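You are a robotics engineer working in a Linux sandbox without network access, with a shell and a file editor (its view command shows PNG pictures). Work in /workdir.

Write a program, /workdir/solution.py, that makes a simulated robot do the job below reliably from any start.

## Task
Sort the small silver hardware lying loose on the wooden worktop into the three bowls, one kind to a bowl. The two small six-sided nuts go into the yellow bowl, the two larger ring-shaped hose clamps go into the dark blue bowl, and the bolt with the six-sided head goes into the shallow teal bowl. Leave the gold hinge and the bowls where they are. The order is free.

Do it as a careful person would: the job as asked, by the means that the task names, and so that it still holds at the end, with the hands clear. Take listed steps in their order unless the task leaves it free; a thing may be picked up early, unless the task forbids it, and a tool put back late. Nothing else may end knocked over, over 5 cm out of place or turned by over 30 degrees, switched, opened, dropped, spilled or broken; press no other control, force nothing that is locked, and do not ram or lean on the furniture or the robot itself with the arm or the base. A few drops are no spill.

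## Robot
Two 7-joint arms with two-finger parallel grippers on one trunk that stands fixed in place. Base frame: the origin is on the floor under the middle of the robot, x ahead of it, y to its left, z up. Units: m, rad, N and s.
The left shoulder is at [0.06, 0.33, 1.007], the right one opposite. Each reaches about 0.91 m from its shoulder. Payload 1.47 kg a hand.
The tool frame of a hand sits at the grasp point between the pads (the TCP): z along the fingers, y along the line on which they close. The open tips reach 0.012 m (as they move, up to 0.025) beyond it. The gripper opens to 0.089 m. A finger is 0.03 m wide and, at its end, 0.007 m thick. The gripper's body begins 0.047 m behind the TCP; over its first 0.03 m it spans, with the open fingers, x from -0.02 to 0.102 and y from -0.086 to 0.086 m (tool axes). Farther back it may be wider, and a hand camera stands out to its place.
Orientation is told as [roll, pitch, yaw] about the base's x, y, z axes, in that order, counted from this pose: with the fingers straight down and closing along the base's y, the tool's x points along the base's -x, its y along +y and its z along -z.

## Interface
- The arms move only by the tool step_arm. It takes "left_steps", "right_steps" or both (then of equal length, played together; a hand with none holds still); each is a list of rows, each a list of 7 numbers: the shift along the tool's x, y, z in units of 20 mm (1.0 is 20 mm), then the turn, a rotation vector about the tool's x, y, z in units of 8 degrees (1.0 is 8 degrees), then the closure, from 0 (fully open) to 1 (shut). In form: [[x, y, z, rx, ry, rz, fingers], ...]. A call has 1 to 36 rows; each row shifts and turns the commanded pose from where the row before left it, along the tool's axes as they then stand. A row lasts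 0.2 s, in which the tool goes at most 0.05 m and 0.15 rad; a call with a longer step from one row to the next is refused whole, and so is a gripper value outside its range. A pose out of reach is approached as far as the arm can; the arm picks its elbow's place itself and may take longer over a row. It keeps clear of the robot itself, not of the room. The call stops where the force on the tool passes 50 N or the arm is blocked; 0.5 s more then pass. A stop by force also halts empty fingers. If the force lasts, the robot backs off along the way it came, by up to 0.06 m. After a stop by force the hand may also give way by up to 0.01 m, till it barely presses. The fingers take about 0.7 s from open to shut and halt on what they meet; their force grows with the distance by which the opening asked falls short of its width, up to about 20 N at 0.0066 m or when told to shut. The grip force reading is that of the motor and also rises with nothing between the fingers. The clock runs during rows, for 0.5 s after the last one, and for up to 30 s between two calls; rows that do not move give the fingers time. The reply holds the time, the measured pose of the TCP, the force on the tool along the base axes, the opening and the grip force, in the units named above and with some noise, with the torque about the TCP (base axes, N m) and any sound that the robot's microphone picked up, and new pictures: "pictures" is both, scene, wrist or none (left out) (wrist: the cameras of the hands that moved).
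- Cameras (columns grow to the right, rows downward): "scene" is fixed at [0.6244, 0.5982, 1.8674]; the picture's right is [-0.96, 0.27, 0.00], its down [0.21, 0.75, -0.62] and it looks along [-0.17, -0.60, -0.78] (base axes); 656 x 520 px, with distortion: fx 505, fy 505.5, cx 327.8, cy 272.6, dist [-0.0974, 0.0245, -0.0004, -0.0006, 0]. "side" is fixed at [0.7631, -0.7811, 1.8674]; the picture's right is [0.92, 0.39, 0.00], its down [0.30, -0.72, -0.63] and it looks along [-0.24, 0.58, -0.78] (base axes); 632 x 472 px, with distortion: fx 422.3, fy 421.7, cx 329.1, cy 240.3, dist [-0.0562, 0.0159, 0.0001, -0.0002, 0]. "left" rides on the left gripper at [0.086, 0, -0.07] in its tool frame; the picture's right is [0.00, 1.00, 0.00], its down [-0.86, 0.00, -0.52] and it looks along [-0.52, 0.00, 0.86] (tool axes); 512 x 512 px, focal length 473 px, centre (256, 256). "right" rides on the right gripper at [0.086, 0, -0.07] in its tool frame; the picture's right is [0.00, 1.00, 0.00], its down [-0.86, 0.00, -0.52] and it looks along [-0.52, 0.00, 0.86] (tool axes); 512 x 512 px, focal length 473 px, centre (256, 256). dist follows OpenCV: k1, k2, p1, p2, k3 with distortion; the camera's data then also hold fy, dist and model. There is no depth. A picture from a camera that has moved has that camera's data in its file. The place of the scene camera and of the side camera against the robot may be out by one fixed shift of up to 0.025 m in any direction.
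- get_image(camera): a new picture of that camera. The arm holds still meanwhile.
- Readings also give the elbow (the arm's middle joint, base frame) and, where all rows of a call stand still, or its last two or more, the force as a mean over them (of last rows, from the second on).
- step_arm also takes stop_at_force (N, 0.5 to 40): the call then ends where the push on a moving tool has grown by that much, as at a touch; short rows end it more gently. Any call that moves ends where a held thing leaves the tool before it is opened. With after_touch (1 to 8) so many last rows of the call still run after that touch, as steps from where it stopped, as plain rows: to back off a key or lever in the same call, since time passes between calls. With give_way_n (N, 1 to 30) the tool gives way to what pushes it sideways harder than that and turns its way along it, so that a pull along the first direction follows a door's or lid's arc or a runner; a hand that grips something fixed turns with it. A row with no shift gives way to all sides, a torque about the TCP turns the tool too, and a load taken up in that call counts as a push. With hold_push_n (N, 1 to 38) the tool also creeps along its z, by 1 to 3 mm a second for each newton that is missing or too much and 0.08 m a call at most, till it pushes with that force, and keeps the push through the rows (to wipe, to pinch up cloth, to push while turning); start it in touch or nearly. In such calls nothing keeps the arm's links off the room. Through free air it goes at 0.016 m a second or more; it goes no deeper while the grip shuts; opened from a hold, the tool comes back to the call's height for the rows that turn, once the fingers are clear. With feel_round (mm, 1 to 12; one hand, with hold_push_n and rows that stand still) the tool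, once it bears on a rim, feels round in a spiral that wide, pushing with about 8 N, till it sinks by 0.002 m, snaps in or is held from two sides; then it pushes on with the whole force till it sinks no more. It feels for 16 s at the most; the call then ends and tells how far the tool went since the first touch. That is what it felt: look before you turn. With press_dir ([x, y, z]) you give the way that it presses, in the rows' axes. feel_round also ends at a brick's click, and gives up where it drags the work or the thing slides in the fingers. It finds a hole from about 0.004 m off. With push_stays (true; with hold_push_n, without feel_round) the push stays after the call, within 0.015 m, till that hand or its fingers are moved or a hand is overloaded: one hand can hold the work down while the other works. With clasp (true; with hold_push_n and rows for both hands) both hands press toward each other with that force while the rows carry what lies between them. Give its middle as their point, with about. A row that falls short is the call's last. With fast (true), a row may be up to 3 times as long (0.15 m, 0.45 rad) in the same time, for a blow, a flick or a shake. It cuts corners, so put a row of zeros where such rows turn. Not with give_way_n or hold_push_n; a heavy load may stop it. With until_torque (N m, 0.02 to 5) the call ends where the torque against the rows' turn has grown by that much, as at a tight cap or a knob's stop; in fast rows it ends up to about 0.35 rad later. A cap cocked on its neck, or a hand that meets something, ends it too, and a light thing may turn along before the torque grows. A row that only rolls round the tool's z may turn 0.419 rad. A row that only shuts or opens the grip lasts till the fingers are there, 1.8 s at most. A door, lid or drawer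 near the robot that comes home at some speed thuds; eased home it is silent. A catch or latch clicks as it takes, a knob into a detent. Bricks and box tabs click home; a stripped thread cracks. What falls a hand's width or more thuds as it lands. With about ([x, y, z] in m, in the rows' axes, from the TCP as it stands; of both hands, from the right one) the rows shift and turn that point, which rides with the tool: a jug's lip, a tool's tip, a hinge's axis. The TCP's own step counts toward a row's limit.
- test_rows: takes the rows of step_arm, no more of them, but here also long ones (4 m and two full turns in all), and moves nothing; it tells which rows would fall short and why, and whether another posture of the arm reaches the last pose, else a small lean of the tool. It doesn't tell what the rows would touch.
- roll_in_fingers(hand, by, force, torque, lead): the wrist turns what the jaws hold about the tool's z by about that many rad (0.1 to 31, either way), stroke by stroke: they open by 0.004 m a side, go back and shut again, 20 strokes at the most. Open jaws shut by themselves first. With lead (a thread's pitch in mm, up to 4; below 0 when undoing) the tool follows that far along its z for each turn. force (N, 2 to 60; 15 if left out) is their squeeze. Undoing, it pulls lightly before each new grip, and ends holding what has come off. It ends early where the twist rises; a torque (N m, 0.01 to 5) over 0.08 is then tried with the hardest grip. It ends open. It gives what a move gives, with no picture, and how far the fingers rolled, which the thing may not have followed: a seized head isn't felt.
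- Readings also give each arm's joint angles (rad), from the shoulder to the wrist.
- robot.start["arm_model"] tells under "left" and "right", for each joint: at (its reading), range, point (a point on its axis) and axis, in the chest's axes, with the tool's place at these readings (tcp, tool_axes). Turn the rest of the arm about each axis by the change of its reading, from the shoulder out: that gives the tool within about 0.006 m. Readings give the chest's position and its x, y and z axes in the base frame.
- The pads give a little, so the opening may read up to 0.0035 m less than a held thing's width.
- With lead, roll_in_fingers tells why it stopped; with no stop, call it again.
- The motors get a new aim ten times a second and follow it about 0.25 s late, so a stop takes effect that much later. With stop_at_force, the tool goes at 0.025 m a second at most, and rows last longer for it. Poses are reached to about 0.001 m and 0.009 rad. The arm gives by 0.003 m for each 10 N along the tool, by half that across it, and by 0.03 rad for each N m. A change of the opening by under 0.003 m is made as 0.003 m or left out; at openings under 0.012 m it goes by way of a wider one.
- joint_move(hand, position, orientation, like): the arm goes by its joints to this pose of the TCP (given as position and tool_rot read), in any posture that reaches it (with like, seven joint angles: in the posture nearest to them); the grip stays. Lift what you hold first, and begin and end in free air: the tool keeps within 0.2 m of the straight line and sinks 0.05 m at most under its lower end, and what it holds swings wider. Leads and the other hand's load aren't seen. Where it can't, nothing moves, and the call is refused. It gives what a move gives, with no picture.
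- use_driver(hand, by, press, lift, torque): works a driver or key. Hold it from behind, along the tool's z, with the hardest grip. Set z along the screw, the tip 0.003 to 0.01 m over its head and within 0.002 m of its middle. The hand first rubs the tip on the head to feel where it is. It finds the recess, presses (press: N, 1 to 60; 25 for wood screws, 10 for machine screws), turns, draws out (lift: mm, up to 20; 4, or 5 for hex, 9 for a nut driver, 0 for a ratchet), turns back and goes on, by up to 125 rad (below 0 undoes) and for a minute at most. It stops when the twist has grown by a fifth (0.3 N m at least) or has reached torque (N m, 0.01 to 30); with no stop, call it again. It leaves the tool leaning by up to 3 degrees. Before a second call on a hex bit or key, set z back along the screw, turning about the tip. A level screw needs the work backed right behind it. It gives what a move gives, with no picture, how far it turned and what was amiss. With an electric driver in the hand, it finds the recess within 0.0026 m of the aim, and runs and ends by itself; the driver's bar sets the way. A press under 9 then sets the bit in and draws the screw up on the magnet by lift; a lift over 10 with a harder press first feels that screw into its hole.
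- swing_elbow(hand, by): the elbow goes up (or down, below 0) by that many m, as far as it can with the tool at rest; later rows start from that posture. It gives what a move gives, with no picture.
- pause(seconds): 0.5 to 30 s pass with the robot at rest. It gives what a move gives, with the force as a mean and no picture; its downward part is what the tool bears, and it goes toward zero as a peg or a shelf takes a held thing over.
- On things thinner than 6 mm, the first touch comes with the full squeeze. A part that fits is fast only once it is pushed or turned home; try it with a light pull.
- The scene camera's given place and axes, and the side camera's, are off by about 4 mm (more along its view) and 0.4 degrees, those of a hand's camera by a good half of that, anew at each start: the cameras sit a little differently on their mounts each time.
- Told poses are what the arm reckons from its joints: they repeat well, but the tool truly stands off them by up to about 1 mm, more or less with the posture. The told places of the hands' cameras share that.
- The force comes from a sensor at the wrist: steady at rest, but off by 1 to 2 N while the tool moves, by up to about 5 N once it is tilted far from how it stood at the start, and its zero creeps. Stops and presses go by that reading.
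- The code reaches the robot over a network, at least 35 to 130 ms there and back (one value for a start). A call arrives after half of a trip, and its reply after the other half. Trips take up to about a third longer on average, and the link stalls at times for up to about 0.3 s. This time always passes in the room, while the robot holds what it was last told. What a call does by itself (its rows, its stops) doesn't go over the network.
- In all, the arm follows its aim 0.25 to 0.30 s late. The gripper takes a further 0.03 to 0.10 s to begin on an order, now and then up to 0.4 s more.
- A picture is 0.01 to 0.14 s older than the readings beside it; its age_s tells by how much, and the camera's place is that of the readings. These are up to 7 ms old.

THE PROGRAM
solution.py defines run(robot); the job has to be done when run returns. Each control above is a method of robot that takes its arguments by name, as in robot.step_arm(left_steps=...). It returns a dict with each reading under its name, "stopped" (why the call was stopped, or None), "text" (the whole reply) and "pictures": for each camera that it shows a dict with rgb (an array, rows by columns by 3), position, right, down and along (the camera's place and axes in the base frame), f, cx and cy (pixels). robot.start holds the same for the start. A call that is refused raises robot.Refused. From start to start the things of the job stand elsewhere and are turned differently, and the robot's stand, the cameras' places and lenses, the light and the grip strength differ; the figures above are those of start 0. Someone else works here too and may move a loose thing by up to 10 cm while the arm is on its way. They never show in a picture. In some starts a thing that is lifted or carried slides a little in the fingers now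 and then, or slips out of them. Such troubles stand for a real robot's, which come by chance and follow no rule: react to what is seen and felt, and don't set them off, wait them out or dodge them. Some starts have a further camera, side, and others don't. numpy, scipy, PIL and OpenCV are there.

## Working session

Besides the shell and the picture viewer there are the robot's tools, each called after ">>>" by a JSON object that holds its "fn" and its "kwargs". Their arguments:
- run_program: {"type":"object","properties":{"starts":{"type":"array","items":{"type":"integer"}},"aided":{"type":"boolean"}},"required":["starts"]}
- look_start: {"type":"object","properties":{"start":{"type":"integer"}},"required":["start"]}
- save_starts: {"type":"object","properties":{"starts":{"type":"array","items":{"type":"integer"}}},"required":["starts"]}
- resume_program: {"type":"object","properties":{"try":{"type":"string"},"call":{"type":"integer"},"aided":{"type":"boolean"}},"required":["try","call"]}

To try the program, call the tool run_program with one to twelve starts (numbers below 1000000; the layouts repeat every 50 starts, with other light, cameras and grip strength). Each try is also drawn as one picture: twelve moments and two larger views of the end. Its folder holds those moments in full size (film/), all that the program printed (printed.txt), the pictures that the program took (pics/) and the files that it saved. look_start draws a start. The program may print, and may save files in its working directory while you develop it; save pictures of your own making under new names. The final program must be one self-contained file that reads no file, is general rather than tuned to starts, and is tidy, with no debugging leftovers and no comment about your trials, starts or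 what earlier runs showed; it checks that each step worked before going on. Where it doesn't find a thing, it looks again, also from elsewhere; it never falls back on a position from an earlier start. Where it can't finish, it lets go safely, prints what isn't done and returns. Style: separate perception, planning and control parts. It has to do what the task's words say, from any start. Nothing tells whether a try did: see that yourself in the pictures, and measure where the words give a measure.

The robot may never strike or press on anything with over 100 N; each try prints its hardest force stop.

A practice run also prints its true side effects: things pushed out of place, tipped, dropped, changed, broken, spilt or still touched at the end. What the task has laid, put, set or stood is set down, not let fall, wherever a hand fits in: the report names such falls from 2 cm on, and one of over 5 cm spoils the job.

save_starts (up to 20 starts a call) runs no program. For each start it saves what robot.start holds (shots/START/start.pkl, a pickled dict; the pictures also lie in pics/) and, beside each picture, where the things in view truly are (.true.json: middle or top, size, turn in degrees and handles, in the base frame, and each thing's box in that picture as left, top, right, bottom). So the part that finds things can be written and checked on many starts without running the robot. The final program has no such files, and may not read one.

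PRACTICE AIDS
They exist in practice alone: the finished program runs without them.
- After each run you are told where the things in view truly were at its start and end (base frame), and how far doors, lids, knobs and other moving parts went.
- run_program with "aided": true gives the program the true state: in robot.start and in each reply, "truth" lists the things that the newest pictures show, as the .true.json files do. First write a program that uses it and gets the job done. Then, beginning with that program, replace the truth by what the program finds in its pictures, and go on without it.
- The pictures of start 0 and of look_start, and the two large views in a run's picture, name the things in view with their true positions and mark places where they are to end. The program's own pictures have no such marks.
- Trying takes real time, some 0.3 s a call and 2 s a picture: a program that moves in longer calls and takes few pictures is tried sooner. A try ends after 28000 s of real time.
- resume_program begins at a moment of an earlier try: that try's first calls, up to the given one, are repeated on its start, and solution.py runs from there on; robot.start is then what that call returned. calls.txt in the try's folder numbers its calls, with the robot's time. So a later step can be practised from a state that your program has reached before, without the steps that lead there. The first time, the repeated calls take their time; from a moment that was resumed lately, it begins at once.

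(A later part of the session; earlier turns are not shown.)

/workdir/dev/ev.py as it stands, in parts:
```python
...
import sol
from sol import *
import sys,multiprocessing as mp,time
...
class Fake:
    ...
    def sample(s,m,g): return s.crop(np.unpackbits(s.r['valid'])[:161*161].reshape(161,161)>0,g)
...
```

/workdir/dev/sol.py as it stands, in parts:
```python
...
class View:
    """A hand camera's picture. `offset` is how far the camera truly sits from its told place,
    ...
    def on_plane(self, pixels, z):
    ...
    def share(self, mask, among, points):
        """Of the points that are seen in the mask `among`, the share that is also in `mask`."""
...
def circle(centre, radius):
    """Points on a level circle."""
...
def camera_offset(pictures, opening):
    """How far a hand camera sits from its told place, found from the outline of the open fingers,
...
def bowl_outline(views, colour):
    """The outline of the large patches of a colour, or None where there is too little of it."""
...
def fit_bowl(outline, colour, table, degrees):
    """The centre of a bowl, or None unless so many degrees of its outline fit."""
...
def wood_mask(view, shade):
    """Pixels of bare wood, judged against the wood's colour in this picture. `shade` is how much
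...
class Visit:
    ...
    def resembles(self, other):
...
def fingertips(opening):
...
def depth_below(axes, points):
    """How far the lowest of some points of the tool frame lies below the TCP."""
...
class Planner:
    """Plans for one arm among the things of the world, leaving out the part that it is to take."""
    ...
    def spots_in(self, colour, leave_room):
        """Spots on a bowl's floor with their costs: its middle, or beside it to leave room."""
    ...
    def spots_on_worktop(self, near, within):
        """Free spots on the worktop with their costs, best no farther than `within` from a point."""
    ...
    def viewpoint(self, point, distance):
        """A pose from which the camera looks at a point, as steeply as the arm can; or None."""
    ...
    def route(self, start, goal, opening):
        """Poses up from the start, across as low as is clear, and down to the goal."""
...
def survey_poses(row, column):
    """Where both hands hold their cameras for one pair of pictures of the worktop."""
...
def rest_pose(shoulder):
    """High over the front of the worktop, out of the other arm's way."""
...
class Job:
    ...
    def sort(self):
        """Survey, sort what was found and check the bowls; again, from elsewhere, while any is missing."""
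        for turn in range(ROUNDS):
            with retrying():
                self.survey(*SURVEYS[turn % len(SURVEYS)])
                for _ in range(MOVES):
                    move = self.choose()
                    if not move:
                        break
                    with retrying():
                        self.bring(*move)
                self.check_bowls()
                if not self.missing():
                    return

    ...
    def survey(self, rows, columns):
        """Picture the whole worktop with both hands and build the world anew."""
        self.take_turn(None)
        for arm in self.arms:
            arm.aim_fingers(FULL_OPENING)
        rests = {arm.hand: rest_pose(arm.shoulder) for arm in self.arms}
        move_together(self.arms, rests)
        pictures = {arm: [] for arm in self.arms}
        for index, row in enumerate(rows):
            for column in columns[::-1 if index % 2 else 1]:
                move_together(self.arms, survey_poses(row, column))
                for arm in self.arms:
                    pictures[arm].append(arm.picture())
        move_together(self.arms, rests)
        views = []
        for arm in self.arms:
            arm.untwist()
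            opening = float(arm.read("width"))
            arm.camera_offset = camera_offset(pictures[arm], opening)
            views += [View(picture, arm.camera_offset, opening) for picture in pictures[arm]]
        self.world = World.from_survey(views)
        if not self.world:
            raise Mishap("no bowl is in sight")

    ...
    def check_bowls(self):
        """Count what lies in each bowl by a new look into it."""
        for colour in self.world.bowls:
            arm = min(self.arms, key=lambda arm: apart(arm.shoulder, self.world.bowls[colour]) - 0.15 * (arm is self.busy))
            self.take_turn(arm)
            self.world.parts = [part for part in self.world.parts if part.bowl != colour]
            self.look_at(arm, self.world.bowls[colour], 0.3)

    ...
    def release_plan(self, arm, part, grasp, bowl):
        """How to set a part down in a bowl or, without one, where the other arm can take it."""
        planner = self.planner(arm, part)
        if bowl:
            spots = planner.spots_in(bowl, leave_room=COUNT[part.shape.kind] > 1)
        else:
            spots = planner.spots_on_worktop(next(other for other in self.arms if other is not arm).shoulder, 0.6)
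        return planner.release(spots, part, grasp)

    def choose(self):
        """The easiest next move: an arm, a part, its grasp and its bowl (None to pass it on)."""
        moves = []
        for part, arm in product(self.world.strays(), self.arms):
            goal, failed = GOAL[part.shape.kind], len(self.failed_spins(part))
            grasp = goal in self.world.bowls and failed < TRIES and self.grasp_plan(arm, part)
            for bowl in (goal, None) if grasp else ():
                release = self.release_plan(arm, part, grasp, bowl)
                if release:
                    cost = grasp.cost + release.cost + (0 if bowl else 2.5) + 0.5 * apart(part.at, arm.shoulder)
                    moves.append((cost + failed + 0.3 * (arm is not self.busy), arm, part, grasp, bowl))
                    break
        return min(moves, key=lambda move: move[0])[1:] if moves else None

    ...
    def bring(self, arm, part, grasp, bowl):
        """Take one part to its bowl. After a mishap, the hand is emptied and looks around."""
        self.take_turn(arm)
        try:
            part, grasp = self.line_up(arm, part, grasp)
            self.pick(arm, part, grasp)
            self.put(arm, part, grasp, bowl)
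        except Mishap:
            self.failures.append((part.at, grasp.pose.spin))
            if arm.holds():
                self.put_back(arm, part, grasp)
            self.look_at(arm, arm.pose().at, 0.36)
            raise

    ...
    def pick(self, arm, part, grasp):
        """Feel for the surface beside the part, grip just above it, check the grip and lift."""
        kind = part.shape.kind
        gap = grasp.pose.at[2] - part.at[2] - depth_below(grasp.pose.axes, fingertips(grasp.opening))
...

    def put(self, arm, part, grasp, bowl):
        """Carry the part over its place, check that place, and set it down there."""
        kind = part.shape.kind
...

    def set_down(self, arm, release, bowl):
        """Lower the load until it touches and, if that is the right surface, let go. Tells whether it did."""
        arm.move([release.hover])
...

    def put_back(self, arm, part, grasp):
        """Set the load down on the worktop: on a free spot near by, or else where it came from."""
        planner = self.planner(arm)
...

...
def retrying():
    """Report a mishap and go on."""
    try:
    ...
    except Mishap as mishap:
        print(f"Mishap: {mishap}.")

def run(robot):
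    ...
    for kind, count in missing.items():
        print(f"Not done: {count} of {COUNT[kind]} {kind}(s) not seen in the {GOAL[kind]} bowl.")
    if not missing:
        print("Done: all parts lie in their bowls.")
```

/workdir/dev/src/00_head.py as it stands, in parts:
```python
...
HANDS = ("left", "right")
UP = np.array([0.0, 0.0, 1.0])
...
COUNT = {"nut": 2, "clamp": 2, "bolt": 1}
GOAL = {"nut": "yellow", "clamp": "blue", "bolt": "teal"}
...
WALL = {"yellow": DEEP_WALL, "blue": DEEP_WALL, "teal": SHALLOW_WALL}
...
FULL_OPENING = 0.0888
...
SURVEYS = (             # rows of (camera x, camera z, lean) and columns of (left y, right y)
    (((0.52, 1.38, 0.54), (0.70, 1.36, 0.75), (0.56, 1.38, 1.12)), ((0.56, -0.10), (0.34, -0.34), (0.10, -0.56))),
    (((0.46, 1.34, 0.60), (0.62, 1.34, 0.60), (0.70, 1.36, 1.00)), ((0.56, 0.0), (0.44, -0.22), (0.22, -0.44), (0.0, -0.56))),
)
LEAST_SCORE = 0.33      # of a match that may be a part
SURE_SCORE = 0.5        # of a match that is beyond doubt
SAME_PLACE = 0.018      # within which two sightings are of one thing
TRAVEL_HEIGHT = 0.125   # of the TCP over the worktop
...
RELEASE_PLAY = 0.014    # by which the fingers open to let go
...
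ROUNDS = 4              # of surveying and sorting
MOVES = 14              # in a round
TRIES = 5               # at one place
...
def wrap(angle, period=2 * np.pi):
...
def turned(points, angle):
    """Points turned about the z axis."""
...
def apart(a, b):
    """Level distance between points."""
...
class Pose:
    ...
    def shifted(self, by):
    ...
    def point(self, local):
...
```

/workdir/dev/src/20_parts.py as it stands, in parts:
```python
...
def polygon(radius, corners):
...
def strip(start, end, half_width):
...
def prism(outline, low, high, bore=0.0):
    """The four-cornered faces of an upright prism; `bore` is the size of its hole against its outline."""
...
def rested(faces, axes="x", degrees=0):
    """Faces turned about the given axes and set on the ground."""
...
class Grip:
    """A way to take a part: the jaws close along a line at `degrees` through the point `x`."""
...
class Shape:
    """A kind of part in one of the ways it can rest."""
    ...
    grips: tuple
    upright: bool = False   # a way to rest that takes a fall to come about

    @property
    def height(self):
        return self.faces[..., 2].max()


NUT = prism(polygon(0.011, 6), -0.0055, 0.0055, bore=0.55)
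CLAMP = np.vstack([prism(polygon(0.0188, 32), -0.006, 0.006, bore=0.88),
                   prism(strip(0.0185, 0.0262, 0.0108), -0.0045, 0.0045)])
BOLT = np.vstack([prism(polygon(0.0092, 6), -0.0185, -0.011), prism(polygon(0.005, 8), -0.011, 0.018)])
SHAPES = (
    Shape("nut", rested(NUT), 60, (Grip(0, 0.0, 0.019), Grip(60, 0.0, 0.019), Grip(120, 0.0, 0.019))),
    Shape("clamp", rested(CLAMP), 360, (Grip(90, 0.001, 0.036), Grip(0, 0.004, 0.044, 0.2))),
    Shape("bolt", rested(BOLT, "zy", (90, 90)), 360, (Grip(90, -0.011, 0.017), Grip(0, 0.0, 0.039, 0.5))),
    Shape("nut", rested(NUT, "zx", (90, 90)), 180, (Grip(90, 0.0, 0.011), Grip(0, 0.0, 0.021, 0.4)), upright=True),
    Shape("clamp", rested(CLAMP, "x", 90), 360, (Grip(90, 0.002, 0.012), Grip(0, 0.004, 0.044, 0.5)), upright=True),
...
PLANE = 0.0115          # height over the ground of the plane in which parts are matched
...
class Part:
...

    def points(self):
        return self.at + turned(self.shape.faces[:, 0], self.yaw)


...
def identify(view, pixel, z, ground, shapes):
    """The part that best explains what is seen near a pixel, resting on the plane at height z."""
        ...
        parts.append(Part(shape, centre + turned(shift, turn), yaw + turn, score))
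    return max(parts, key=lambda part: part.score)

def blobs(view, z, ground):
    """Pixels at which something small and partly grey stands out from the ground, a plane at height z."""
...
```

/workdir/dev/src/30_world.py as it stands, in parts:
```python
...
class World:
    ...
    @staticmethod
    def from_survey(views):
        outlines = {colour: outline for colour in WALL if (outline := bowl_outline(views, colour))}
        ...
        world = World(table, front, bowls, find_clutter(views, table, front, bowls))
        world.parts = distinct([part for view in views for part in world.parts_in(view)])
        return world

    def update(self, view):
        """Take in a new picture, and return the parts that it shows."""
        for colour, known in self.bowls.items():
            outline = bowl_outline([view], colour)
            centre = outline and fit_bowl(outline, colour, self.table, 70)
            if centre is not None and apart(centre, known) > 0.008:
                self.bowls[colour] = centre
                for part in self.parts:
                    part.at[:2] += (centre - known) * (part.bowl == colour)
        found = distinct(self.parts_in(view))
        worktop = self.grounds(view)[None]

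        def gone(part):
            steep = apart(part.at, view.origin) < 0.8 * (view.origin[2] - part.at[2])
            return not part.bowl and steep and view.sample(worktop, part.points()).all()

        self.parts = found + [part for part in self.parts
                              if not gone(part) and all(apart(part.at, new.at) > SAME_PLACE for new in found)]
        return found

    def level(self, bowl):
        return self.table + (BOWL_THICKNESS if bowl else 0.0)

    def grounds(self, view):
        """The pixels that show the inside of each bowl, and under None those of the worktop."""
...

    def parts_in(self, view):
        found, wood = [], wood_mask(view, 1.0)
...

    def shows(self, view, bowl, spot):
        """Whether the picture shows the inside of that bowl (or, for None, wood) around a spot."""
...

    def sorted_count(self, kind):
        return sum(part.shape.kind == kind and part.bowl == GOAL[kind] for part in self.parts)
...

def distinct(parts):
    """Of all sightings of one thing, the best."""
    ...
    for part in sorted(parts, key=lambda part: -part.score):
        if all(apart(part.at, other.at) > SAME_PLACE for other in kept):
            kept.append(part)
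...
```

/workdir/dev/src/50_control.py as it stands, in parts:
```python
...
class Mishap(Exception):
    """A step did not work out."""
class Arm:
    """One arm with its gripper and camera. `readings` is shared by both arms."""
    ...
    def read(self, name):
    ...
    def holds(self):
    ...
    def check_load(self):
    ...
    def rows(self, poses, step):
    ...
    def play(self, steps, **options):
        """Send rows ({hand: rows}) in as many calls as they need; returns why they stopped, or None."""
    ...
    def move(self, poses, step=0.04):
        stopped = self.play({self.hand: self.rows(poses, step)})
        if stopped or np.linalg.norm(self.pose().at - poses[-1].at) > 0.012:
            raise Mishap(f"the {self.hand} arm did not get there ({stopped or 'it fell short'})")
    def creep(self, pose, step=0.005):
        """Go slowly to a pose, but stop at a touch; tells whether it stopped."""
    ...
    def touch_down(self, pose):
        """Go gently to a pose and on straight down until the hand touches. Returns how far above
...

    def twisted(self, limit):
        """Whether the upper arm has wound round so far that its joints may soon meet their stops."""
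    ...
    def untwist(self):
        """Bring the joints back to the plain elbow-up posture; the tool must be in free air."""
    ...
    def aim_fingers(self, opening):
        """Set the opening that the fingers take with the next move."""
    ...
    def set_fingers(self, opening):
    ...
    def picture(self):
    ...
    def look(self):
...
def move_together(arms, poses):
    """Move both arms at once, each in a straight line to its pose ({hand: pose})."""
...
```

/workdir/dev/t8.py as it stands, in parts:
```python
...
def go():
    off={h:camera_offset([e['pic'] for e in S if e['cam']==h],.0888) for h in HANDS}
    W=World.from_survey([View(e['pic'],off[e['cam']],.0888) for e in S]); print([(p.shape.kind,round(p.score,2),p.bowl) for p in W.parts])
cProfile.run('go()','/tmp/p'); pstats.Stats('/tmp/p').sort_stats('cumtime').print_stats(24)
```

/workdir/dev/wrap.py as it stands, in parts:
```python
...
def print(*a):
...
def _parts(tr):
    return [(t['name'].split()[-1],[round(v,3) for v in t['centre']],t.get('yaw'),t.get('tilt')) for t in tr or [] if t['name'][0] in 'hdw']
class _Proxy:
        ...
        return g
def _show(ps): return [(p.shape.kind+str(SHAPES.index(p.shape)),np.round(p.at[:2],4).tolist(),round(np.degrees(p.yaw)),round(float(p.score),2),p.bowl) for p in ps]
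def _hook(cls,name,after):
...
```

View /workdir/dev/a.png

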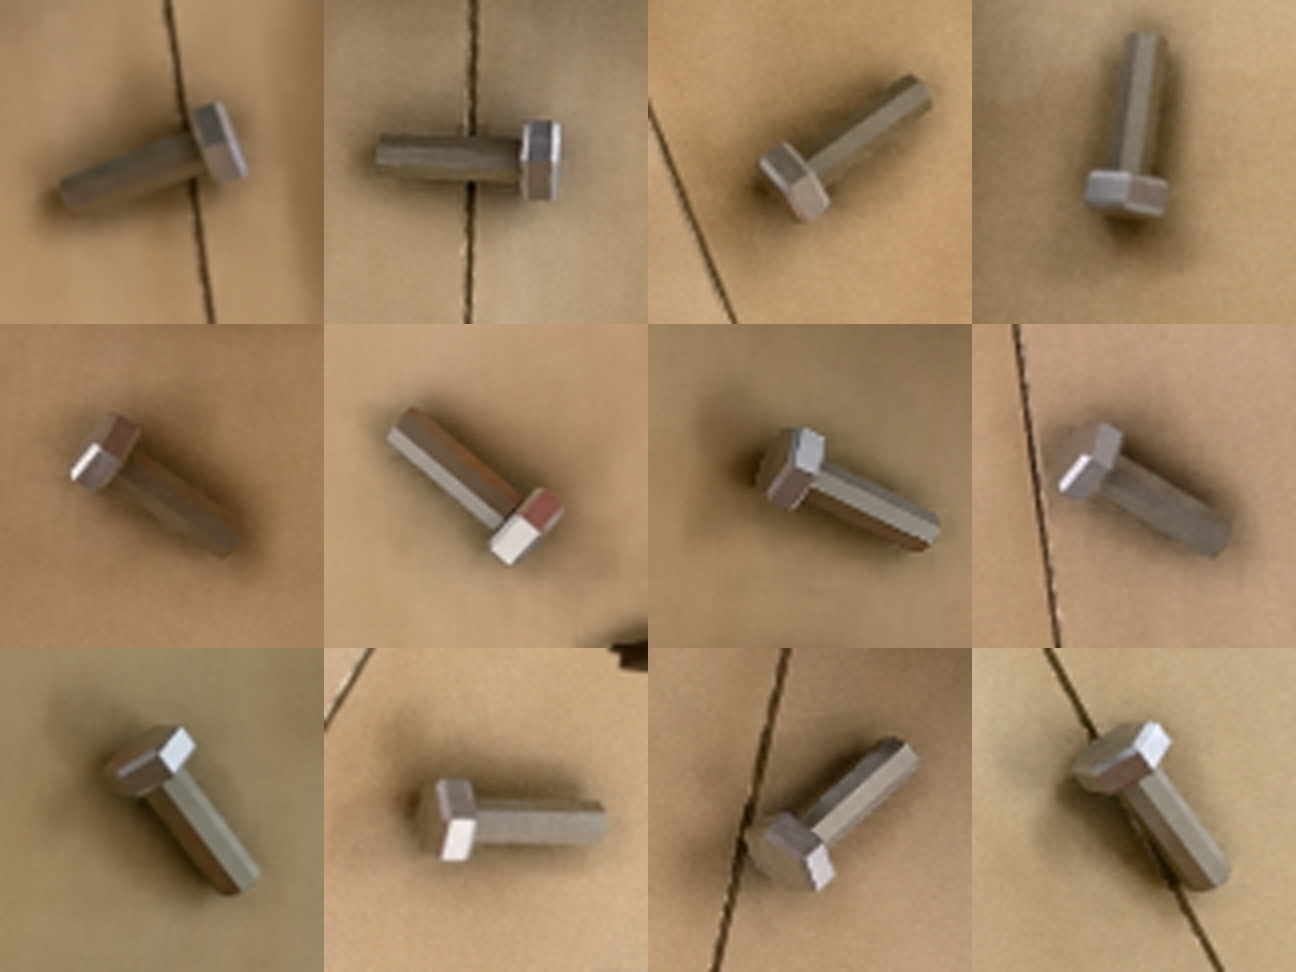

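```bash
cd /workdir/dev; python - <<'E'
p='src/20_parts.py'; s=open(p).read()
a=s.index('NUT = prism'); b=s.index('PLANE =')
s=s[:a]+'''NUT = prism(polygon(0.0107, 6), -0.0055, 0.0055, bore=0.53)
CLAMP = np.vstack([prism(polygon(0.019, 32), -0.006, 0.006, bore=0.88),
                   prism(strip(0.018, 0.0257, 0.011), -0.004, 0.004)])
BOLT = np.vstack([prism(polygon(0.0094, 6), -0.0195, -0.012), prism(polygon(0.0048, 8), -0.012, 0.017)])
LYING = (
    Shape("nut", rested(NUT), 60, tuple(Grip(degrees, 0.0, 0.019) for degrees in (0, 60, 120))),
    Shape("clamp", rested(CLAMP), 360, (Grip(90, 0.001, 0.036), Grip(0, 0.004, 0.044, 0.2))),
    Shape("bolt", rested(BOLT, "zy", (90, 98)), 360, (Grip(90, -0.012, 0.017), Grip(0, -0.001, 0.039, 0.5))),
)
STANDING = (            # as a part may come to rest after a fall
    Shape("nut", rested(NUT, "zx", (90, 90)), 180, (Grip(90, 0.0, 0.011), Grip(0, 0.0, 0.021, 0.4)), 0.05),
    Shape("clamp", rested(CLAMP, "x", 90), 360, (Grip(90, 0.002, 0.012), Grip(0, 0.004, 0.044, 0.5)), 0.05),
    Shape("bolt", rested(BOLT), 60, tuple(Grip(degrees, 0.0, 0.016) for degrees in (0, 60, 120)), 0.12),
)

'''+s[b:]
s=s.replace('''    upright: bool = False   # a way to rest that takes a fall to come about
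''','''    doubt: float = 0.0      # by which it has to match better than the usual shapes
''')
s=s.replace("    return max(parts, key=lambda part: part.score)","    return max(parts, key=lambda part: part.score - part.shape.doubt)")
s=s.replace('''    def points(self):
        return self.at + turned(self.shape.faces[:, 0], self.yaw)
''','''    @property
    def kind(self):
        return self.shape.kind

    @property
    def done(self):
        return self.bowl == GOAL[self.kind]

    def near(self, other):
        return apart(self.at, other.at) < SAME_PLACE

    def points(self):
        return self.at + turned(self.shape.faces[:, 0], self.yaw)
''')
open(p,'w').write(s)

p='src/00_head.py'; s=open(p).read()
s=s.replace('''LEAST_SCORE = 0.33      # of a match that may be a part
SURE_SCORE = 0.5        # of a match that is beyond doubt
''','''LEAST_SCORE = 0.3       # of a match that counts as a part
AGAIN_SCORE = 0.2       # of one that confirms a part where it is known to be
''')
open(p,'w').write(s)

p='src/30_world.py'; s=open(p).read()
s=s.replace("def from_survey(views):","def from_survey(views, shapes):").replace("world.parts_in(view)]","world.parts_in(view, shapes)]")
a=s.index('    def update('); b=s.index('    def level(')
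s=s[:a]+'''    def update(self, view):
        """Take in a new picture, and return the parts that it shows."""
        for colour, known in self.bowls.items():
            outline = bowl_outline([view], colour)
            centre = outline and fit_bowl(outline, colour, self.table, 70)
            if centre is not None and apart(centre, known) > 0.012:
                self.bowls[colour] = centre
                for part in self.parts:
                    part.at[:2] += (centre - known) * (part.bowl == colour)
        found = distinct(self.parts_in(view, LYING + STANDING))
        worktop = self.grounds(view)[None]

        def gone(part):
            steep = apart(part.at, view.origin) < 0.8 * (view.origin[2] - part.at[2])
            return not part.bowl and steep and view.sample(worktop, part.points()).all()

        self.parts = found + [part for part in self.parts if not gone(part) and not any(map(part.near, found))]
        return found

    def forget(self, part):
        self.parts = [other for other in self.parts if not other.near(part)]

'''+s[b:]
a=s.index('    def parts_in('); b=s.index('    def shows(')
s=s[:a]+'''    def parts_in(self, view, shapes):
        found, wood = [], wood_mask(view, 1.0)
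        for bowl, ground in self.grounds(view).items():
            z = self.level(bowl)
            for pixel in blobs(view, z, ground):
                place = view.on_plane(pixel, z + PLANE)
                if bowl:
                    possible = apart(place, self.bowls[bowl]) < WALL[bowl][1][0]
                else:
                    possible = view.share(wood, ground, circle(place, 0.04)) > 0.6
                if possible and apart(place, view.origin) < 1.3 * (view.origin[2] - z):
                    part = identify(view, pixel, z, ground, shapes)
                    part.bowl = bowl
                    known = [old.score for old in self.parts if old.near(part) and old.kind == part.kind]
                    if part.score > (AGAIN_SCORE if known else LEAST_SCORE) and view.sample(ground, part.points()).mean() > 0.7:
                        found.append(part)
        return found

'''+s[b:]
a=s.index('    def sorted_count('); b=s.index('def distinct')
s=s[:a]+'''    def likeliest(self):
        """Of each kind, as many of the best sightings as there are parts."""
        ranked = sorted(self.parts, key=lambda part: -part.score)
        return [part for kind, count in COUNT.items() for part in [p for p in ranked if p.kind == kind][:count]]


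'''+s[b:]
s=s.replace("if all(apart(part.at, other.at) > SAME_PLACE for other in kept):","if not any(map(part.near, kept)):")
s=s.replace('''                    known = [old.score for old in self.parts if old.near(part) and old.kind == part.kind]
                    if part.score > (AGAIN_SCORE if known else LEAST_SCORE) and view.sample(ground, part.points()).mean() > 0.7:
''','''                    known = any(old.near(part) and old.kind == part.kind for old in self.parts)
                    in_sight = view.sample(ground, part.points()).mean() > 0.7
                    if in_sight and part.score > (AGAIN_SCORE if known else LEAST_SCORE):
''')
open(p,'w').write(s)

p='src/50_control.py'; s=open(p).read()
s=s.replace('''        stopped = self.play({self.hand: self.rows(poses, step)})
        if stopped or''','''        loaded = self.holds()
        stopped = self.play({self.hand: self.rows(poses, step)})
        if loaded:
            self.check_load()
        if stopped or''')
s=s.replace('''    def twisted(self, limit):''','''    def let_go(self):
        """Ease off the surface, and open a little."""
        self.play({self.hand: self.rows([self.pose().shifted(0.001 * UP)], 0.01)})
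        self.set_fingers(self.read("width") + RELEASE_PLAY)

    def unload(self):
        """Lower the load straight down onto whatever is there, let go and come back."""
        above = self.pose()
        self.creep(above.shifted(-0.4 * UP), 0.004)
        self.let_go()
        self.move([above], 0.015)

    def twisted(self, limit):''')
open(p,'w').write(s)
E
cat > src/60_task.py <<'E'


# =====================================================================================
# Task
# =====================================================================================

class Job:
    def __init__(self, robot):
        readings = dict(robot.start)
        self.arms = [Arm(robot, readings, hand) for hand in HANDS]
        self.world = None
        self.busy = None        # the arm that is away from its rest
        self.failures = []      # (part, spin) of the grasps that came to nothing

    def sort(self):
        """Survey, sort what was found and check the bowls; again, from elsewhere, while any is missing."""
        for turn in range(ROUNDS):
            with retrying():
                self.survey(*SURVEYS[turn % len(SURVEYS)], LYING + STANDING if turn else LYING)
                moves = 0
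                while moves < MOVES and (move := self.choose()):
                    moves += 1
                    with retrying():
                        self.bring(*move)
                if moves:
                    self.check_bowls()
                if not self.missing():
                    return

    def missing(self):
        """How many parts of each kind have not been seen in their bowl."""
        done = [part.kind for part in self.world.likeliest() if part.done] if self.world else []
        return {kind: count - done.count(kind) for kind, count in COUNT.items() if done.count(kind) < count}

    # ---- looking

    def survey(self, rows, columns, shapes):
        """Picture the whole worktop with both hands and build the world anew."""
        self.rest()
        for arm in self.arms:
            arm.aim_fingers(FULL_OPENING)
        rests = {arm.hand: rest_pose(arm.shoulder) for arm in self.arms}
        move_together(self.arms, rests)
        for arm in self.arms:
            arm.untwist()
        pictures = {arm: [] for arm in self.arms}
        for index, row in enumerate(rows):
            for column in columns[::-1 if index % 2 else 1]:
                move_together(self.arms, survey_poses(row, column))
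                for arm in self.arms:
                    pictures[arm].append(arm.picture())
        move_together(self.arms, rests)
        views = []
        for arm in self.arms:
            arm.untwist()
            opening = float(arm.read("width"))
            arm.camera_offset = camera_offset(pictures[arm], opening)
            views += [View(picture, arm.camera_offset, opening) for picture in pictures[arm]]
        self.world = World.from_survey(views, shapes)
        if not self.world:
            raise Mishap("no bowl is in sight")

    def look_at(self, arm, point, distance):
        """Look at a place from above, if the arm can."""
        pose = self.planner(arm).viewpoint(np.append(point[:2], self.world.table), distance)
        if pose:
            if not arm.holds():
                arm.aim_fingers(FULL_OPENING)
            self.travel(arm, pose)
            self.world.update(arm.look())

    def check_bowls(self):
        """Count what lies in each bowl by a new look into it."""
        for colour, centre in self.world.bowls.items():
            arm = min(self.arms, key=lambda arm: apart(arm.shoulder, centre) - 0.15 * (arm is self.busy))
            self.take_turn(arm)
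            self.world.parts = [part for part in self.world.parts if part.bowl != colour]
            self.look_at(arm, centre, 0.3)

    # ---- moving

    def planner(self, arm, target=None):
        return Planner(arm.shoulder, self.world, target)

    def travel(self, arm, goal):
        opening = max(float(arm.read("width")), (1.0 - arm.closure) * FULL_OPENING)
        arm.move(self.planner(arm).route(arm.pose(), goal, opening))

    def rest(self):
        """Take the busy arm back to its rest, with nothing in its hand."""
        if self.busy:
            if self.busy.holds():
                self.busy.unload()
            self.travel(self.busy, rest_pose(self.busy.shoulder))
            self.busy.untwist()
            self.busy = None

    def take_turn(self, arm):
        """Only one arm works at a time, and it begins with an empty hand and in a good posture."""
        if self.busy is not arm or arm.holds() or arm.twisted(1.4):
            self.rest()
        self.busy = arm

    # ---- choosing

    def failed_spins(self, part):
        return [spin for failed, spin in self.failures if failed.near(part)]

    def grasp_plan(self, arm, part, spin_now=None):
        return self.planner(arm, part).grasp(part, self.failed_spins(part), spin_now)

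    def release_plan(self, arm, part, grasp, bowl):
        """How to set a part down in a bowl or, without one, where the other arm can take it."""
        planner = self.planner(arm, part)
        if bowl:
            spots = planner.spots_in(bowl, leave_room=COUNT[part.kind] > 1)
        else:
            spots = planner.spots_on_worktop(next(other for other in self.arms if other is not arm).shoulder, 0.6)
        return planner.release(spots, part, grasp)

    def choose(self):
        """The easiest next move: an arm, a part, its grasp and its bowl (None to pass it on)."""
        moves = []
        for part, arm in product(self.world.likeliest(), self.arms):
            goal, failed = GOAL[part.kind], len(self.failed_spins(part))
            grasp = not part.done and goal in self.world.bowls and failed < TRIES and self.grasp_plan(arm, part)
            for bowl in (goal, None) if grasp else ():
                release = self.release_plan(arm, part, grasp, bowl)
                if release:
                    cost = grasp.cost + release.cost + (0 if bowl else 2.5) + 0.5 * apart(part.at, arm.shoulder)
                    moves.append((cost + failed + 0.3 * (arm is not self.busy), arm, part, grasp, bowl))
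                    break
        return min(moves, key=lambda move: move[0])[1:] if moves else None

    # ---- one part

    def bring(self, arm, part, grasp, bowl):
        """Take one part to its bowl. After a mishap, the hand is emptied and looks around."""
        self.take_turn(arm)
        try:
            part, grasp = self.line_up(arm, part, grasp)
            self.pick(arm, part, grasp)
            self.put(arm, part, grasp, bowl)
        except Mishap:
            self.failures.append((part, grasp.pose.spin))
            if arm.holds():
                with retrying():
                    self.put_back(arm, part, grasp)
            self.look_at(arm, arm.pose().at, 0.36)
            raise

    def sight(self, arm, part):
        """Look for a part again: the nearest of its kind that is not yet sorted, or None."""
        found = [new for new in self.world.update(arm.look()) if new.kind == part.kind and not new.done]
        return min(found, key=lambda new: apart(new.at, part.at), default=None)

    def line_up(self, arm, part, grasp):
        """Come down toward a part until two looks in a row agree on where it is."""
        confirmed = None
        for _ in range(6):
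            arm.aim_fingers(grasp.opening)
            self.travel(arm, grasp.hover)
            seen = self.sight(arm, part)
            if not seen or not seen.near(part):
                self.world.forget(part)
            if not seen:
                raise Mishap(f"the {part.kind} is not where it was")
            part, former = seen, grasp
            grasp = self.grasp_plan(arm, part, former.pose.spin)
            if not grasp:
                raise Mishap(f"the {part.kind} cannot be taken with the {arm.hand} hand")
            if grasp.resembles(former):
                arm.aim_fingers(grasp.opening)
                arm.move([grasp.hover])
                if part.agrees(confirmed):
                    return part, grasp
                arm.creep(grasp.pose.shifted(0.4 * (grasp.hover.at - grasp.pose.at)))
                if part.agrees(self.sight(arm, part)):
                    return part, grasp
                confirmed = part
                arm.move([grasp.hover], 0.02)
        raise Mishap(f"the {part.kind} could not be pinned down")

    def pick(self, arm, part, grasp):
        """Feel for the surface beside the part, grip just above it, check the grip and lift."""
        gap = grasp.pose.at[2] - part.at[2] - depth_below(grasp.pose.axes, fingertips(grasp.opening))
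        touch = arm.touch_down(grasp.pose.shifted(-gap * UP))
        if touch is None or touch > 0.006:
            arm.move([grasp.hover], 0.02)
            raise Mishap(f"the fingers did not come down beside the {part.kind}")
        arm.move([grasp.pose.shifted(touch * UP)])
        arm.set_fingers(0.0)
        if not arm.holds() or abs(arm.read("width") - grasp.width) > 0.01:
            arm.set_fingers(grasp.opening)
            arm.move([grasp.hover], 0.02)
            raise Mishap(f"the fingers missed the {part.kind}")
        self.world.forget(part)
        arm.move([grasp.hover], 0.015)

    def put(self, arm, part, grasp, bowl):
        """Carry the part over its place, check that place, and set it down there."""
        for _ in range(5):
            release = self.release_plan(arm, part, grasp, bowl)
            if not release:
                break
            self.travel(arm, release.hover)
            view = arm.look()
            self.world.update(view)
            if self.world.shows(view, bowl, release.spot):
                revised = self.release_plan(arm, part, grasp, bowl)
                if not revised or not revised.resembles(release):
                    continue
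                if self.set_down(arm, revised, bowl):
                    arm.set_fingers(0.06)
                    if all(apart(new.at, revised.spot) > 0.03 for new in self.world.update(arm.look())):
                        self.world.parts.append(Part(part.shape, revised.spot, part.yaw, part.score, bowl))
                    return
            self.look_at(arm, release.spot, 0.36)
            arm.check_load()
        raise Mishap(f"there is no good place for the {part.kind}")

    def set_down(self, arm, release, bowl):
        """Lower the load until it touches and, if that is the right surface, let go. Tells whether it did."""
        arm.move([release.hover])
        touch = arm.touch_down(release.pose)
        arrived = arm.holds() and touch is not None and touch < 0.025
        arrived = arrived and self.world.shows(arm.look(), bowl, release.spot)
        if arrived:
            arm.let_go()
        arm.move([release.hover], 0.015)
        if not arrived:
            arm.check_load()
        return arrived

    def put_back(self, arm, part, grasp):
        """Set the load down on the worktop: on a free spot near by, or else where it came from."""
        planner = self.planner(arm)
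        release = planner.release(planner.spots_on_worktop(arm.pose().at, 0.1), part, grasp) or grasp
        self.travel(arm, release.hover)
        arm.touch_down(release.pose)
        arm.let_go()
        arm.move([release.hover], 0.015)


@contextmanager
def retrying():
    """Report a mishap and go on."""
    try:
        yield
    except Mishap as mishap:
        print(f"Mishap: {mishap}.")


def run(robot):
    job = Job(robot)
    job.sort()
    with retrying():
        job.rest()
    missing = job.missing()
    for kind, count in missing.items():
        print(f"Not done: {count} of {COUNT[kind]} {kind}(s) not seen in the {GOAL[kind]} bowl.")
    if not missing:
        print("Done: all parts lie in their bowls.")
E
python - <<'E'
p='/workdir/dev/src/20_parts.py'; s=open(p).read()
s=s.replace('''    def points(self):
        return self.at + turned''','''    def agrees(self, other):
        return other is not None and apart(self.at, other.at) < 0.005

    def points(self):
        return self.at + turned''')
open(p,'w').write(s)
p='/workdir/dev/wrap.py'; s=open(p).read()
s=s.replace("SHAPES.index","(LYING+STANDING).index")
s=s.replace("if t['name'][0] in 'hdw']","if t['name'] in ('hex nut','hex bolt','hose clamp','dog bowl','water pan','butt hinge')]")
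open(p,'w').write(s)
E
sed -i 's/^from sol import \*$/from sol import *\nSHAPES=LYING+STANDING/' ev.py; sed -i 's/for e in S\])/for e in S],LYING)/' t8.py; sed -i "s/off={h:camera_offset(\[e\['pic'\] for e in S if e\['cam'\]==h\],.0888)/off={h:camera_offset([e['pic'] for e in S if e['cam']==h],.0888)/" t8.py; ./build.sh wrap.py; python ev.py; python t8.py 007_start0 | head -24 | cut -c1-200
```

```text
== {} 26
far 0 36 old [0.21 0.51 0.74] own [0.5  0.53 0.77] vs other [0.07 0.12 0.31] pos [1.7 3.3 3.7] yaw [1. 4. 5.]
far 1 66 old [0.35 0.45 0.58] own [0.37 0.47 0.57] vs other [0.26 0.28 0.48] pos [1.8 3.6 5.2] yaw [1. 3. 5.]
far 2 57 old [0.35 0.42 0.54] own [0.24 0.38 0.51] vs other [0.18 0.23 0.37] pos [2.5 4.9 5.3] yaw [1. 3. 3.]
far 3 12 old [0.26 0.26 0.28] own [0.39 0.42 0.49] vs other [0.18 0.18 0.24] pos [2.4 3.6 3.7] yaw 
far 4 12 old [0.19 0.19 0.31] own [0.47 0.49 0.53] vs other [0.3  0.32 0.36] pos [2.1 3.6 3.8] yaw [2. 4. 4.]
far false 316 old [0.29 0.39] [0.04 0.1 ] [0.08 0.35] [0.19 0.27] [0.11 0.28] [0.17 0.28] [0.07 0.19]
near 0 38 old [0.61 0.83 0.88] own [0.59 0.84 0.92] vs other [0.06 0.1  0.36] pos [ 1.2  2.2 28.6] yaw [1. 2. 2.]
near 1 41 old [0.34 0.49 0.77] own [0.48 0.53 0.79] vs other [0.27 0.35 0.67] pos [1.2 2.1 2.8] yaw [1. 2. 3.]
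near 2 34 old [0.39 0.42 0.52] own [0.33 0.35 0.56] vs other [0.16 0.22 0.41] pos [1.4 3.4 4. ] yaw [1. 2. 2.]
near 3 16 old [0.21 0.21 0.29] own [0.55 0.56 0.62] vs other [0.33 0.34 0.39] pos [1.7 2.5 2.6] yaw 
near 4 16 old [0.1  0.1  0.34] own [0.42 0.42 0.5 ] vs other [0.1  0.11 0.36] pos [0.7 2.8 7.1] yaw [  2. 180. 180.]
near false 43 old [0.33 0.38] [0.08 0.11] [0.08 0.19] [0.18 0.25] [0.1  0.19] [0.15 0.24] [0.   0.07]
bowl 0 8 old [0.57 0.62 0.75] own [0.56 0.57 0.72] vs other [0.36 0.38 0.5 ] pos [1.5 2.3 2.6] yaw [2. 2. 3.]
bowl 1 18 old [0.47 0.48 0.54] own [0.43 0.53 0.65] vs other [0.53 0.53 0.64] pos [1.2 1.9 2.7] yaw [2. 3. 3.]
bowl 2 2 old [0.43 0.45 0.56] own [0.48 0.5  0.64] vs other [0.3  0.31 0.42] pos [2.2 2.6 2.7] yaw [1. 1. 1.]
bowl false 64 old [0.24 0.26] [0.06 0.18] [0.1  0.12] [0.14 0.16] [0.1  0.19] [0.14 0.18] [0.04 0.08]
[('nut', np.float64(0.85), None), ('nut', np.float64(0.85), None), ('clamp', np.float64(0.69), None), ('bolt', np.float64(0.66), None), ('clamp', np.float64(0.61), None)]
Sat Dec 26 18:30:12 2026    /tmp/p

         1292157 function calls (1240735 primitive calls) in 9.710 seconds

   Ordered by: cumulative time
   List reduced from 458 to 24 due to restriction <24>

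   ncalls  tottime  percall  cumtime  percall filename:lineno(function)
        1    0.000    0.000    9.712    9.712 {built-in method builtins.exec}
        1    0.000    0.000    9.712    9.712 <string>:1(<module>)
        1    0.000    0.000    9.712    9.712 /workdir/dev/t8.py:5(go)
        1    0.000    0.000    8.661    8.661 /workdir/dev/sol.py:687(from_survey)
       18    0.004    0.000    6.348    0.353 /workdir/dev/sol.py:738(parts_in)
      109    0.006    0.000    4.821    0.044 /workdir/dev/sol.py:648(identify)
      327    0.184    0.001    3.989    0.012 /workdir/dev/sol.py:623(match)
74625/23297    0.023    0.000    3.118    0.000 {built-in method builtins.max}
     6238    0.340    0.000    2.824    0.000 /workdir/dev/sol.py:628(fit)
     1052    0.163    0.000    1.925    0.002 /workdir/dev/sol.py:542(template)
     5995    0.006    0.000    1.715    0.000 /workdir/dev/sol.py:633(<genexpr>)
      725    0.052    0.000    1.617    0.002 /workdir/dev/sol.py:562(template_spectrum)
    23942    1.596    0.000    1.596    0.000 {method 'reduce' of 'numpy.ufunc' objects}
      684    0.001    0.000    1.116    0.002 /workdir/dev/sol.py:635(<genexpr>)
       31    0.008    0.000    1.113    0.036 {built-in method builtins.sum}
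```

>>> {"fn": "run_program", "kwargs": {"starts": [3,4,5,6,7,8,9,10], "aided": true}}

```text
start 3: the program ran to its end; ended at 300 s after 154 calls; force stops 0; side effects: none; picture: runs/010_start3/film.png
truly, at the start (base frame, m): hex nut middle [0.649, 0.337, 0.945], turned -18.0 degrees; dog bowl middle [0.472, 0.113, 0.975], turned 168.0 degrees; hex nut middle [0.514, -0.356, 0.945], turned -109.0 degrees; hose clamp middle [0.762, 0.331, 0.946], turned -39.0 degrees; dog bowl middle [0.482, -0.175, 0.975], turned 91.0 degrees; hose clamp middle [0.745, -0.483, 0.946], turned 26.0 degrees; hex bolt middle [0.675, -0.194, 0.949], turned -13.0 degrees; water pan middle [0.76, -0.03, 0.968], turned -90.0 degrees
truly, at the end (base frame, m): hex nut middle [0.504, 0.105, 0.949], turned -56.0 degrees; dog bowl middle [0.472, 0.113, 0.975], turned 168.0 degrees; hex nut middle [0.452, 0.091, 0.949], turned -43.0 degrees; hose clamp middle [0.473, -0.207, 0.95], turned -104.0 degrees; dog bowl middle [0.482, -0.175, 0.975], turned 91.0 degrees; hose clamp middle [0.516, -0.166, 0.95], turned 21.0 degrees; hex bolt middle [0.77, -0.025, 0.953], turned 23.0 degrees; water pan middle [0.76, -0.03, 0.968], turned -90.0 degrees; line spool middle [0.71, -0.59, 0.951], turned -90.0 degrees
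Done: all parts lie in their bowls.

start 4: the program ran to its end; ended at 666 s after 342 calls; force stops 0; side effects: none; picture: runs/010_start4/film.png
truly, at the start (base frame, m): hex nut middle [0.44, 0.341, 0.945], turned -99.0 degrees; dog bowl middle [0.499, 0.12, 0.975], turned -91.0 degrees; hex nut middle [0.535, -0.539, 0.945], turned -119.0 degrees; hose clamp middle [0.743, 0.155, 0.946], turned 57.0 degrees; dog bowl middle [0.497, -0.137, 0.975], turned -70.0 degrees; hose clamp middle [0.451, -0.356, 0.946], turned -32.0 degrees; hex bolt middle [0.664, -0.456, 0.949], turned -102.0 degrees; water pan middle [0.76, -0.02, 0.968], turned -90.0 degrees
truly, at the end (base frame, m): hex nut middle [0.468, 0.128, 0.949], turned -117.0 degrees; dog bowl middle [0.499, 0.12, 0.975], turned -91.0 degrees; hex nut middle [0.523, 0.144, 0.949], turned -44.0 degrees; hose clamp middle [0.495, -0.219, 0.95], turned -75.0 degrees; dog bowl middle [0.532, -0.21, 0.975], turned -74.0 degrees; hose clamp middle [0.566, -0.199, 0.95], turned 15.0 degrees; hex bolt middle [0.768, -0.016, 0.953], turned 25.0 degrees; water pan middle [0.76, -0.02, 0.968], turned -90.0 degrees; line spool middle [0.71, -0.59, 0.951], turned -90.0 degrees
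Mishap: the part slipped out of the left hand.
Mishap: there is no good place for the clamp.
Mishap: there is no good place for the clamp.
Done: all parts lie in their bowls.

start 5: the program ran to its end; ended at 597 s after 339 calls; force stops 0; side effects: none; picture: runs/010_start5/film.png
truly, at the start (base frame, m): hex nut middle [0.439, 0.46, 0.945], turned -59.0 degrees; dog bowl middle [0.483, 0.15, 0.975], turned -19.0 degrees; hex nut middle [0.456, -0.456, 0.945], turned 26.0 degrees; hose clamp middle [0.655, 0.337, 0.946], turned 122.0 degrees; dog bowl middle [0.629, -0.237, 0.975], turned -169.0 degrees; hose clamp middle [0.479, -0.259, 0.946], turned -78.0 degrees; hex bolt middle [0.728, -0.397, 0.949], turned -162.0 degrees; water pan middle [0.76, 0.016, 0.968], turned -90.0 degrees
truly, at the end (base frame, m): hex nut middle [0.454, 0.159, 0.949], turned -113.0 degrees; dog bowl middle [0.483, 0.15, 0.975], turned -19.0 degrees; hex nut middle [0.509, 0.174, 0.949], turned 78.0 degrees; hose clamp middle [0.599, -0.246, 0.95], turned 8.0 degrees; dog bowl middle [0.63, -0.237, 0.975], turned -169.0 degrees; hose clamp middle [0.66, -0.23, 0.95], turned -82.0 degrees; hex bolt middle [0.753, 0.012, 0.953], turned -154.0 degrees; water pan middle [0.76, 0.016, 0.968], turned -90.0 degrees; line spool middle [0.71, -0.49, 0.951], turned -90.0 degrees
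Mishap: the part slipped out of the left hand.
Mishap: there is no good place for the clamp.
Mishap: there is no good place for the clamp.
Done: all parts lie in their bowls.

start 6: the program ran to its end; ended at 633 s after 335 calls; force stops 0; side effects: none; picture: runs/010_start6/film.png
truly, at the start (base frame, m): hex nut middle [0.766, 0.229, 0.945], turned -23.0 degrees; dog bowl middle [0.581, 0.163, 0.975], turned 1.0 degrees; hex nut middle [0.764, -0.34, 0.945], turned 75.0 degrees; hose clamp middle [0.63, 0.34, 0.946], turned 86.0 degrees; dog bowl middle [0.56, -0.176, 0.975], turned -1.0 degrees; hose clamp middle [0.826, -0.278, 0.946], turned -4.0 degrees; hex bolt middle [0.698, -0.265, 0.949], turned -140.0 degrees; water pan middle [0.86, -0.008, 0.968], turned -90.0 degrees
truly, at the end (base frame, m): hex nut middle [0.614, 0.155, 0.949], turned -47.0 degrees; dog bowl middle [0.581, 0.163, 0.975], turned 1.0 degrees; hex nut middle [0.556, 0.14, 0.949], turned 134.0 degrees; hose clamp middle [0.588, -0.203, 0.95], turned -45.0 degrees; dog bowl middle [0.56, -0.176, 0.975], turned -1.0 degrees; hose clamp middle [0.529, -0.186, 0.962], turned -163.0 degrees; hex bolt middle [0.855, -0.01, 0.953], turned -157.0 degrees; water pan middle [0.86, -0.008, 0.968], turned -90.0 degrees
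Mishap: there is no good place for the clamp.
Mishap: the part slipped out of the right hand.
Mishap: the part slipped out of the right hand.
Not done: 1 of 2 clamp(s) not seen in the blue bowl.

start 7: the program ran to its end; ended at 298 s after 163 calls; force stops 0; side effects: none; picture: runs/010_start7/film.png
truly, at the start (base frame, m): hex nut middle [0.655, 0.431, 0.945], turned -77.0 degrees; dog bowl middle [0.63, 0.148, 0.975], turned 0.0 degrees; hex nut middle [0.709, -0.48, 0.945], turned 152.0 degrees; hose clamp middle [0.597, 0.354, 0.946], turned -146.0 degrees; dog bowl middle [0.615, -0.164, 0.975], turned 94.0 degrees; hose clamp middle [0.755, -0.37, 0.946], turned -159.0 degrees; hex bolt middle [0.835, -0.393, 0.949], turned 18.0 degrees; water pan middle [0.86, 0.038, 0.968], turned -90.0 degrees
truly, at the end (base frame, m): hex nut middle [0.665, 0.139, 0.949], turned -108.0 degrees; dog bowl middle [0.63, 0.148, 0.975], turned 0.0 degrees; hex nut middle [0.608, 0.123, 0.949], turned -110.0 degrees; hose clamp middle [0.64, -0.191, 0.95], turned 138.0 degrees; dog bowl middle [0.615, -0.164, 0.975], turned 94.0 degrees; hose clamp middle [0.583, -0.175, 0.95], turned -164.0 degrees; hex bolt middle [0.849, 0.03, 0.953], turned 23.0 degrees; water pan middle [0.86, 0.038, 0.968], turned -90.0 degrees
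Mishap: the part slipped out of the right hand.
Mishap: the right arm did not get there (stopped in row 6 (right hand): the held thing left the tool; the commanded pose is now the measured one).
Done: all parts lie in their bowls.

start 8: the program ran to its end; ended at 743 s after 393 calls; force stops 0; side effects: none; picture: runs/010_start8/film.png
truly, at the start (base frame, m): hex nut middle [0.717, 0.312, 0.945], turned -162.0 degrees; dog bowl middle [0.475, 0.255, 0.975], turned -2.0 degrees; hex nut middle [0.503, -0.423, 0.945], turned -51.0 degrees; hose clamp middle [0.622, 0.365, 0.946], turned -65.0 degrees; dog bowl middle [0.53, -0.063, 0.975], turned -90.0 degrees; hose clamp middle [0.596, -0.28, 0.946], turned -115.0 degrees; hex bolt middle [0.83, -0.189, 0.949], turned 37.0 degrees; water pan middle [0.76, 0.047, 0.968], turned -90.0 degrees
truly, at the end (base frame, m): hex nut middle [0.445, 0.265, 0.949], turned -160.0 degrees; dog bowl middle [0.475, 0.255, 0.975], turned -2.0 degrees; hex nut middle [0.501, 0.283, 0.949], turned 25.0 degrees; hose clamp middle [0.574, -0.05, 0.95], turned -152.0 degrees; dog bowl middle [0.53, -0.063, 0.975], turned -90.0 degrees; hose clamp middle [0.519, -0.067, 0.95], turned -151.0 degrees; hex bolt middle [0.765, 0.051, 0.953], turned 28.0 degrees; water pan middle [0.76, 0.047, 0.968], turned -90.0 degrees
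Mishap: there is no good place for the clamp.
Mishap: there is no good place for the clamp.
Mishap: there is no good place for the clamp.
Done: all parts lie in their bowls.

start 9: the program ran to its end; ended at 465 s after 225 calls; force stops 0; side effects: none; picture: runs/010_start9/film.png
truly, at the start (base frame, m): hex nut middle [0.662, 0.307, 0.945], turned -138.0 degrees; dog bowl middle [0.48, 0.08, 0.975], turned 0.0 degrees; hex nut middle [0.421, -0.355, 0.945], turned -163.0 degrees; hose clamp middle [0.503, 0.368, 0.946], turned -124.0 degrees; dog bowl middle [0.48, -0.14, 0.975], turned -90.0 degrees; hose clamp middle [0.833, -0.413, 0.946], turned -19.0 degrees; hex bolt middle [0.523, -0.29, 0.949], turned 1.0 degrees; water pan middle [0.71, -0.03, 0.968], turned -90.0 degrees
truly, at the end (base frame, m): hex nut middle [0.513, 0.07, 0.949], turned -157.0 degrees; dog bowl middle [0.48, 0.08, 0.975], turned 0.0 degrees; hex nut middle [0.457, 0.053, 0.949], turned -106.0 degrees; hose clamp middle [0.505, -0.162, 0.95], turned 132.0 degrees; dog bowl middle [0.48, -0.14, 0.975], turned -90.0 degrees; hose clamp middle [0.444, -0.134, 0.95], turned 27.0 degrees; hex bolt middle [0.713, -0.035, 0.951], turned -76.0 degrees; water pan middle [0.71, -0.03, 0.968], turned -90.0 degrees
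Mishap: the part slipped out of the right hand.
Done: all parts lie in their bowls.

start 10: the program ran to its end; ended at 445 s after 206 calls; force stops 0; side effects: none; picture: runs/010_start10/film.png
truly, at the start (base frame, m): hex nut middle [0.677, 0.331, 0.945], turned 102.0 degrees; dog bowl middle [0.53, 0.104, 0.975], turned 0.0 degrees; hex nut middle [0.575, -0.317, 0.945], turned -52.0 degrees; hose clamp middle [0.681, 0.188, 0.946], turned -117.0 degrees; dog bowl middle [0.53, -0.116, 0.975], turned -90.0 degrees; hose clamp middle [0.752, -0.356, 0.946], turned -165.0 degrees; hex bolt middle [0.773, -0.218, 0.949], turned 166.0 degrees; water pan middle [0.76, -0.006, 0.968], turned -90.0 degrees
truly, at the end (base frame, m): hex nut middle [0.499, 0.115, 0.949], turned 64.0 degrees; dog bowl middle [0.53, 0.104, 0.975], turned 0.0 degrees; hex nut middle [0.557, 0.128, 0.949], turned 13.0 degrees; hose clamp middle [0.499, -0.124, 0.95], turned 24.0 degrees; dog bowl middle [0.53, -0.116, 0.975], turned -90.0 degrees; hose clamp middle [0.551, -0.11, 0.95], turned -155.0 degrees; hex bolt middle [0.755, -0.009, 0.953], turned -155.0 degrees; water pan middle [0.76, -0.006, 0.968], turned -90.0 degrees; line spool middle [0.71, -0.49, 0.951], turned -90.0 degrees
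Mishap: there is no good place for the clamp.
Done: all parts lie in their bowls.
```

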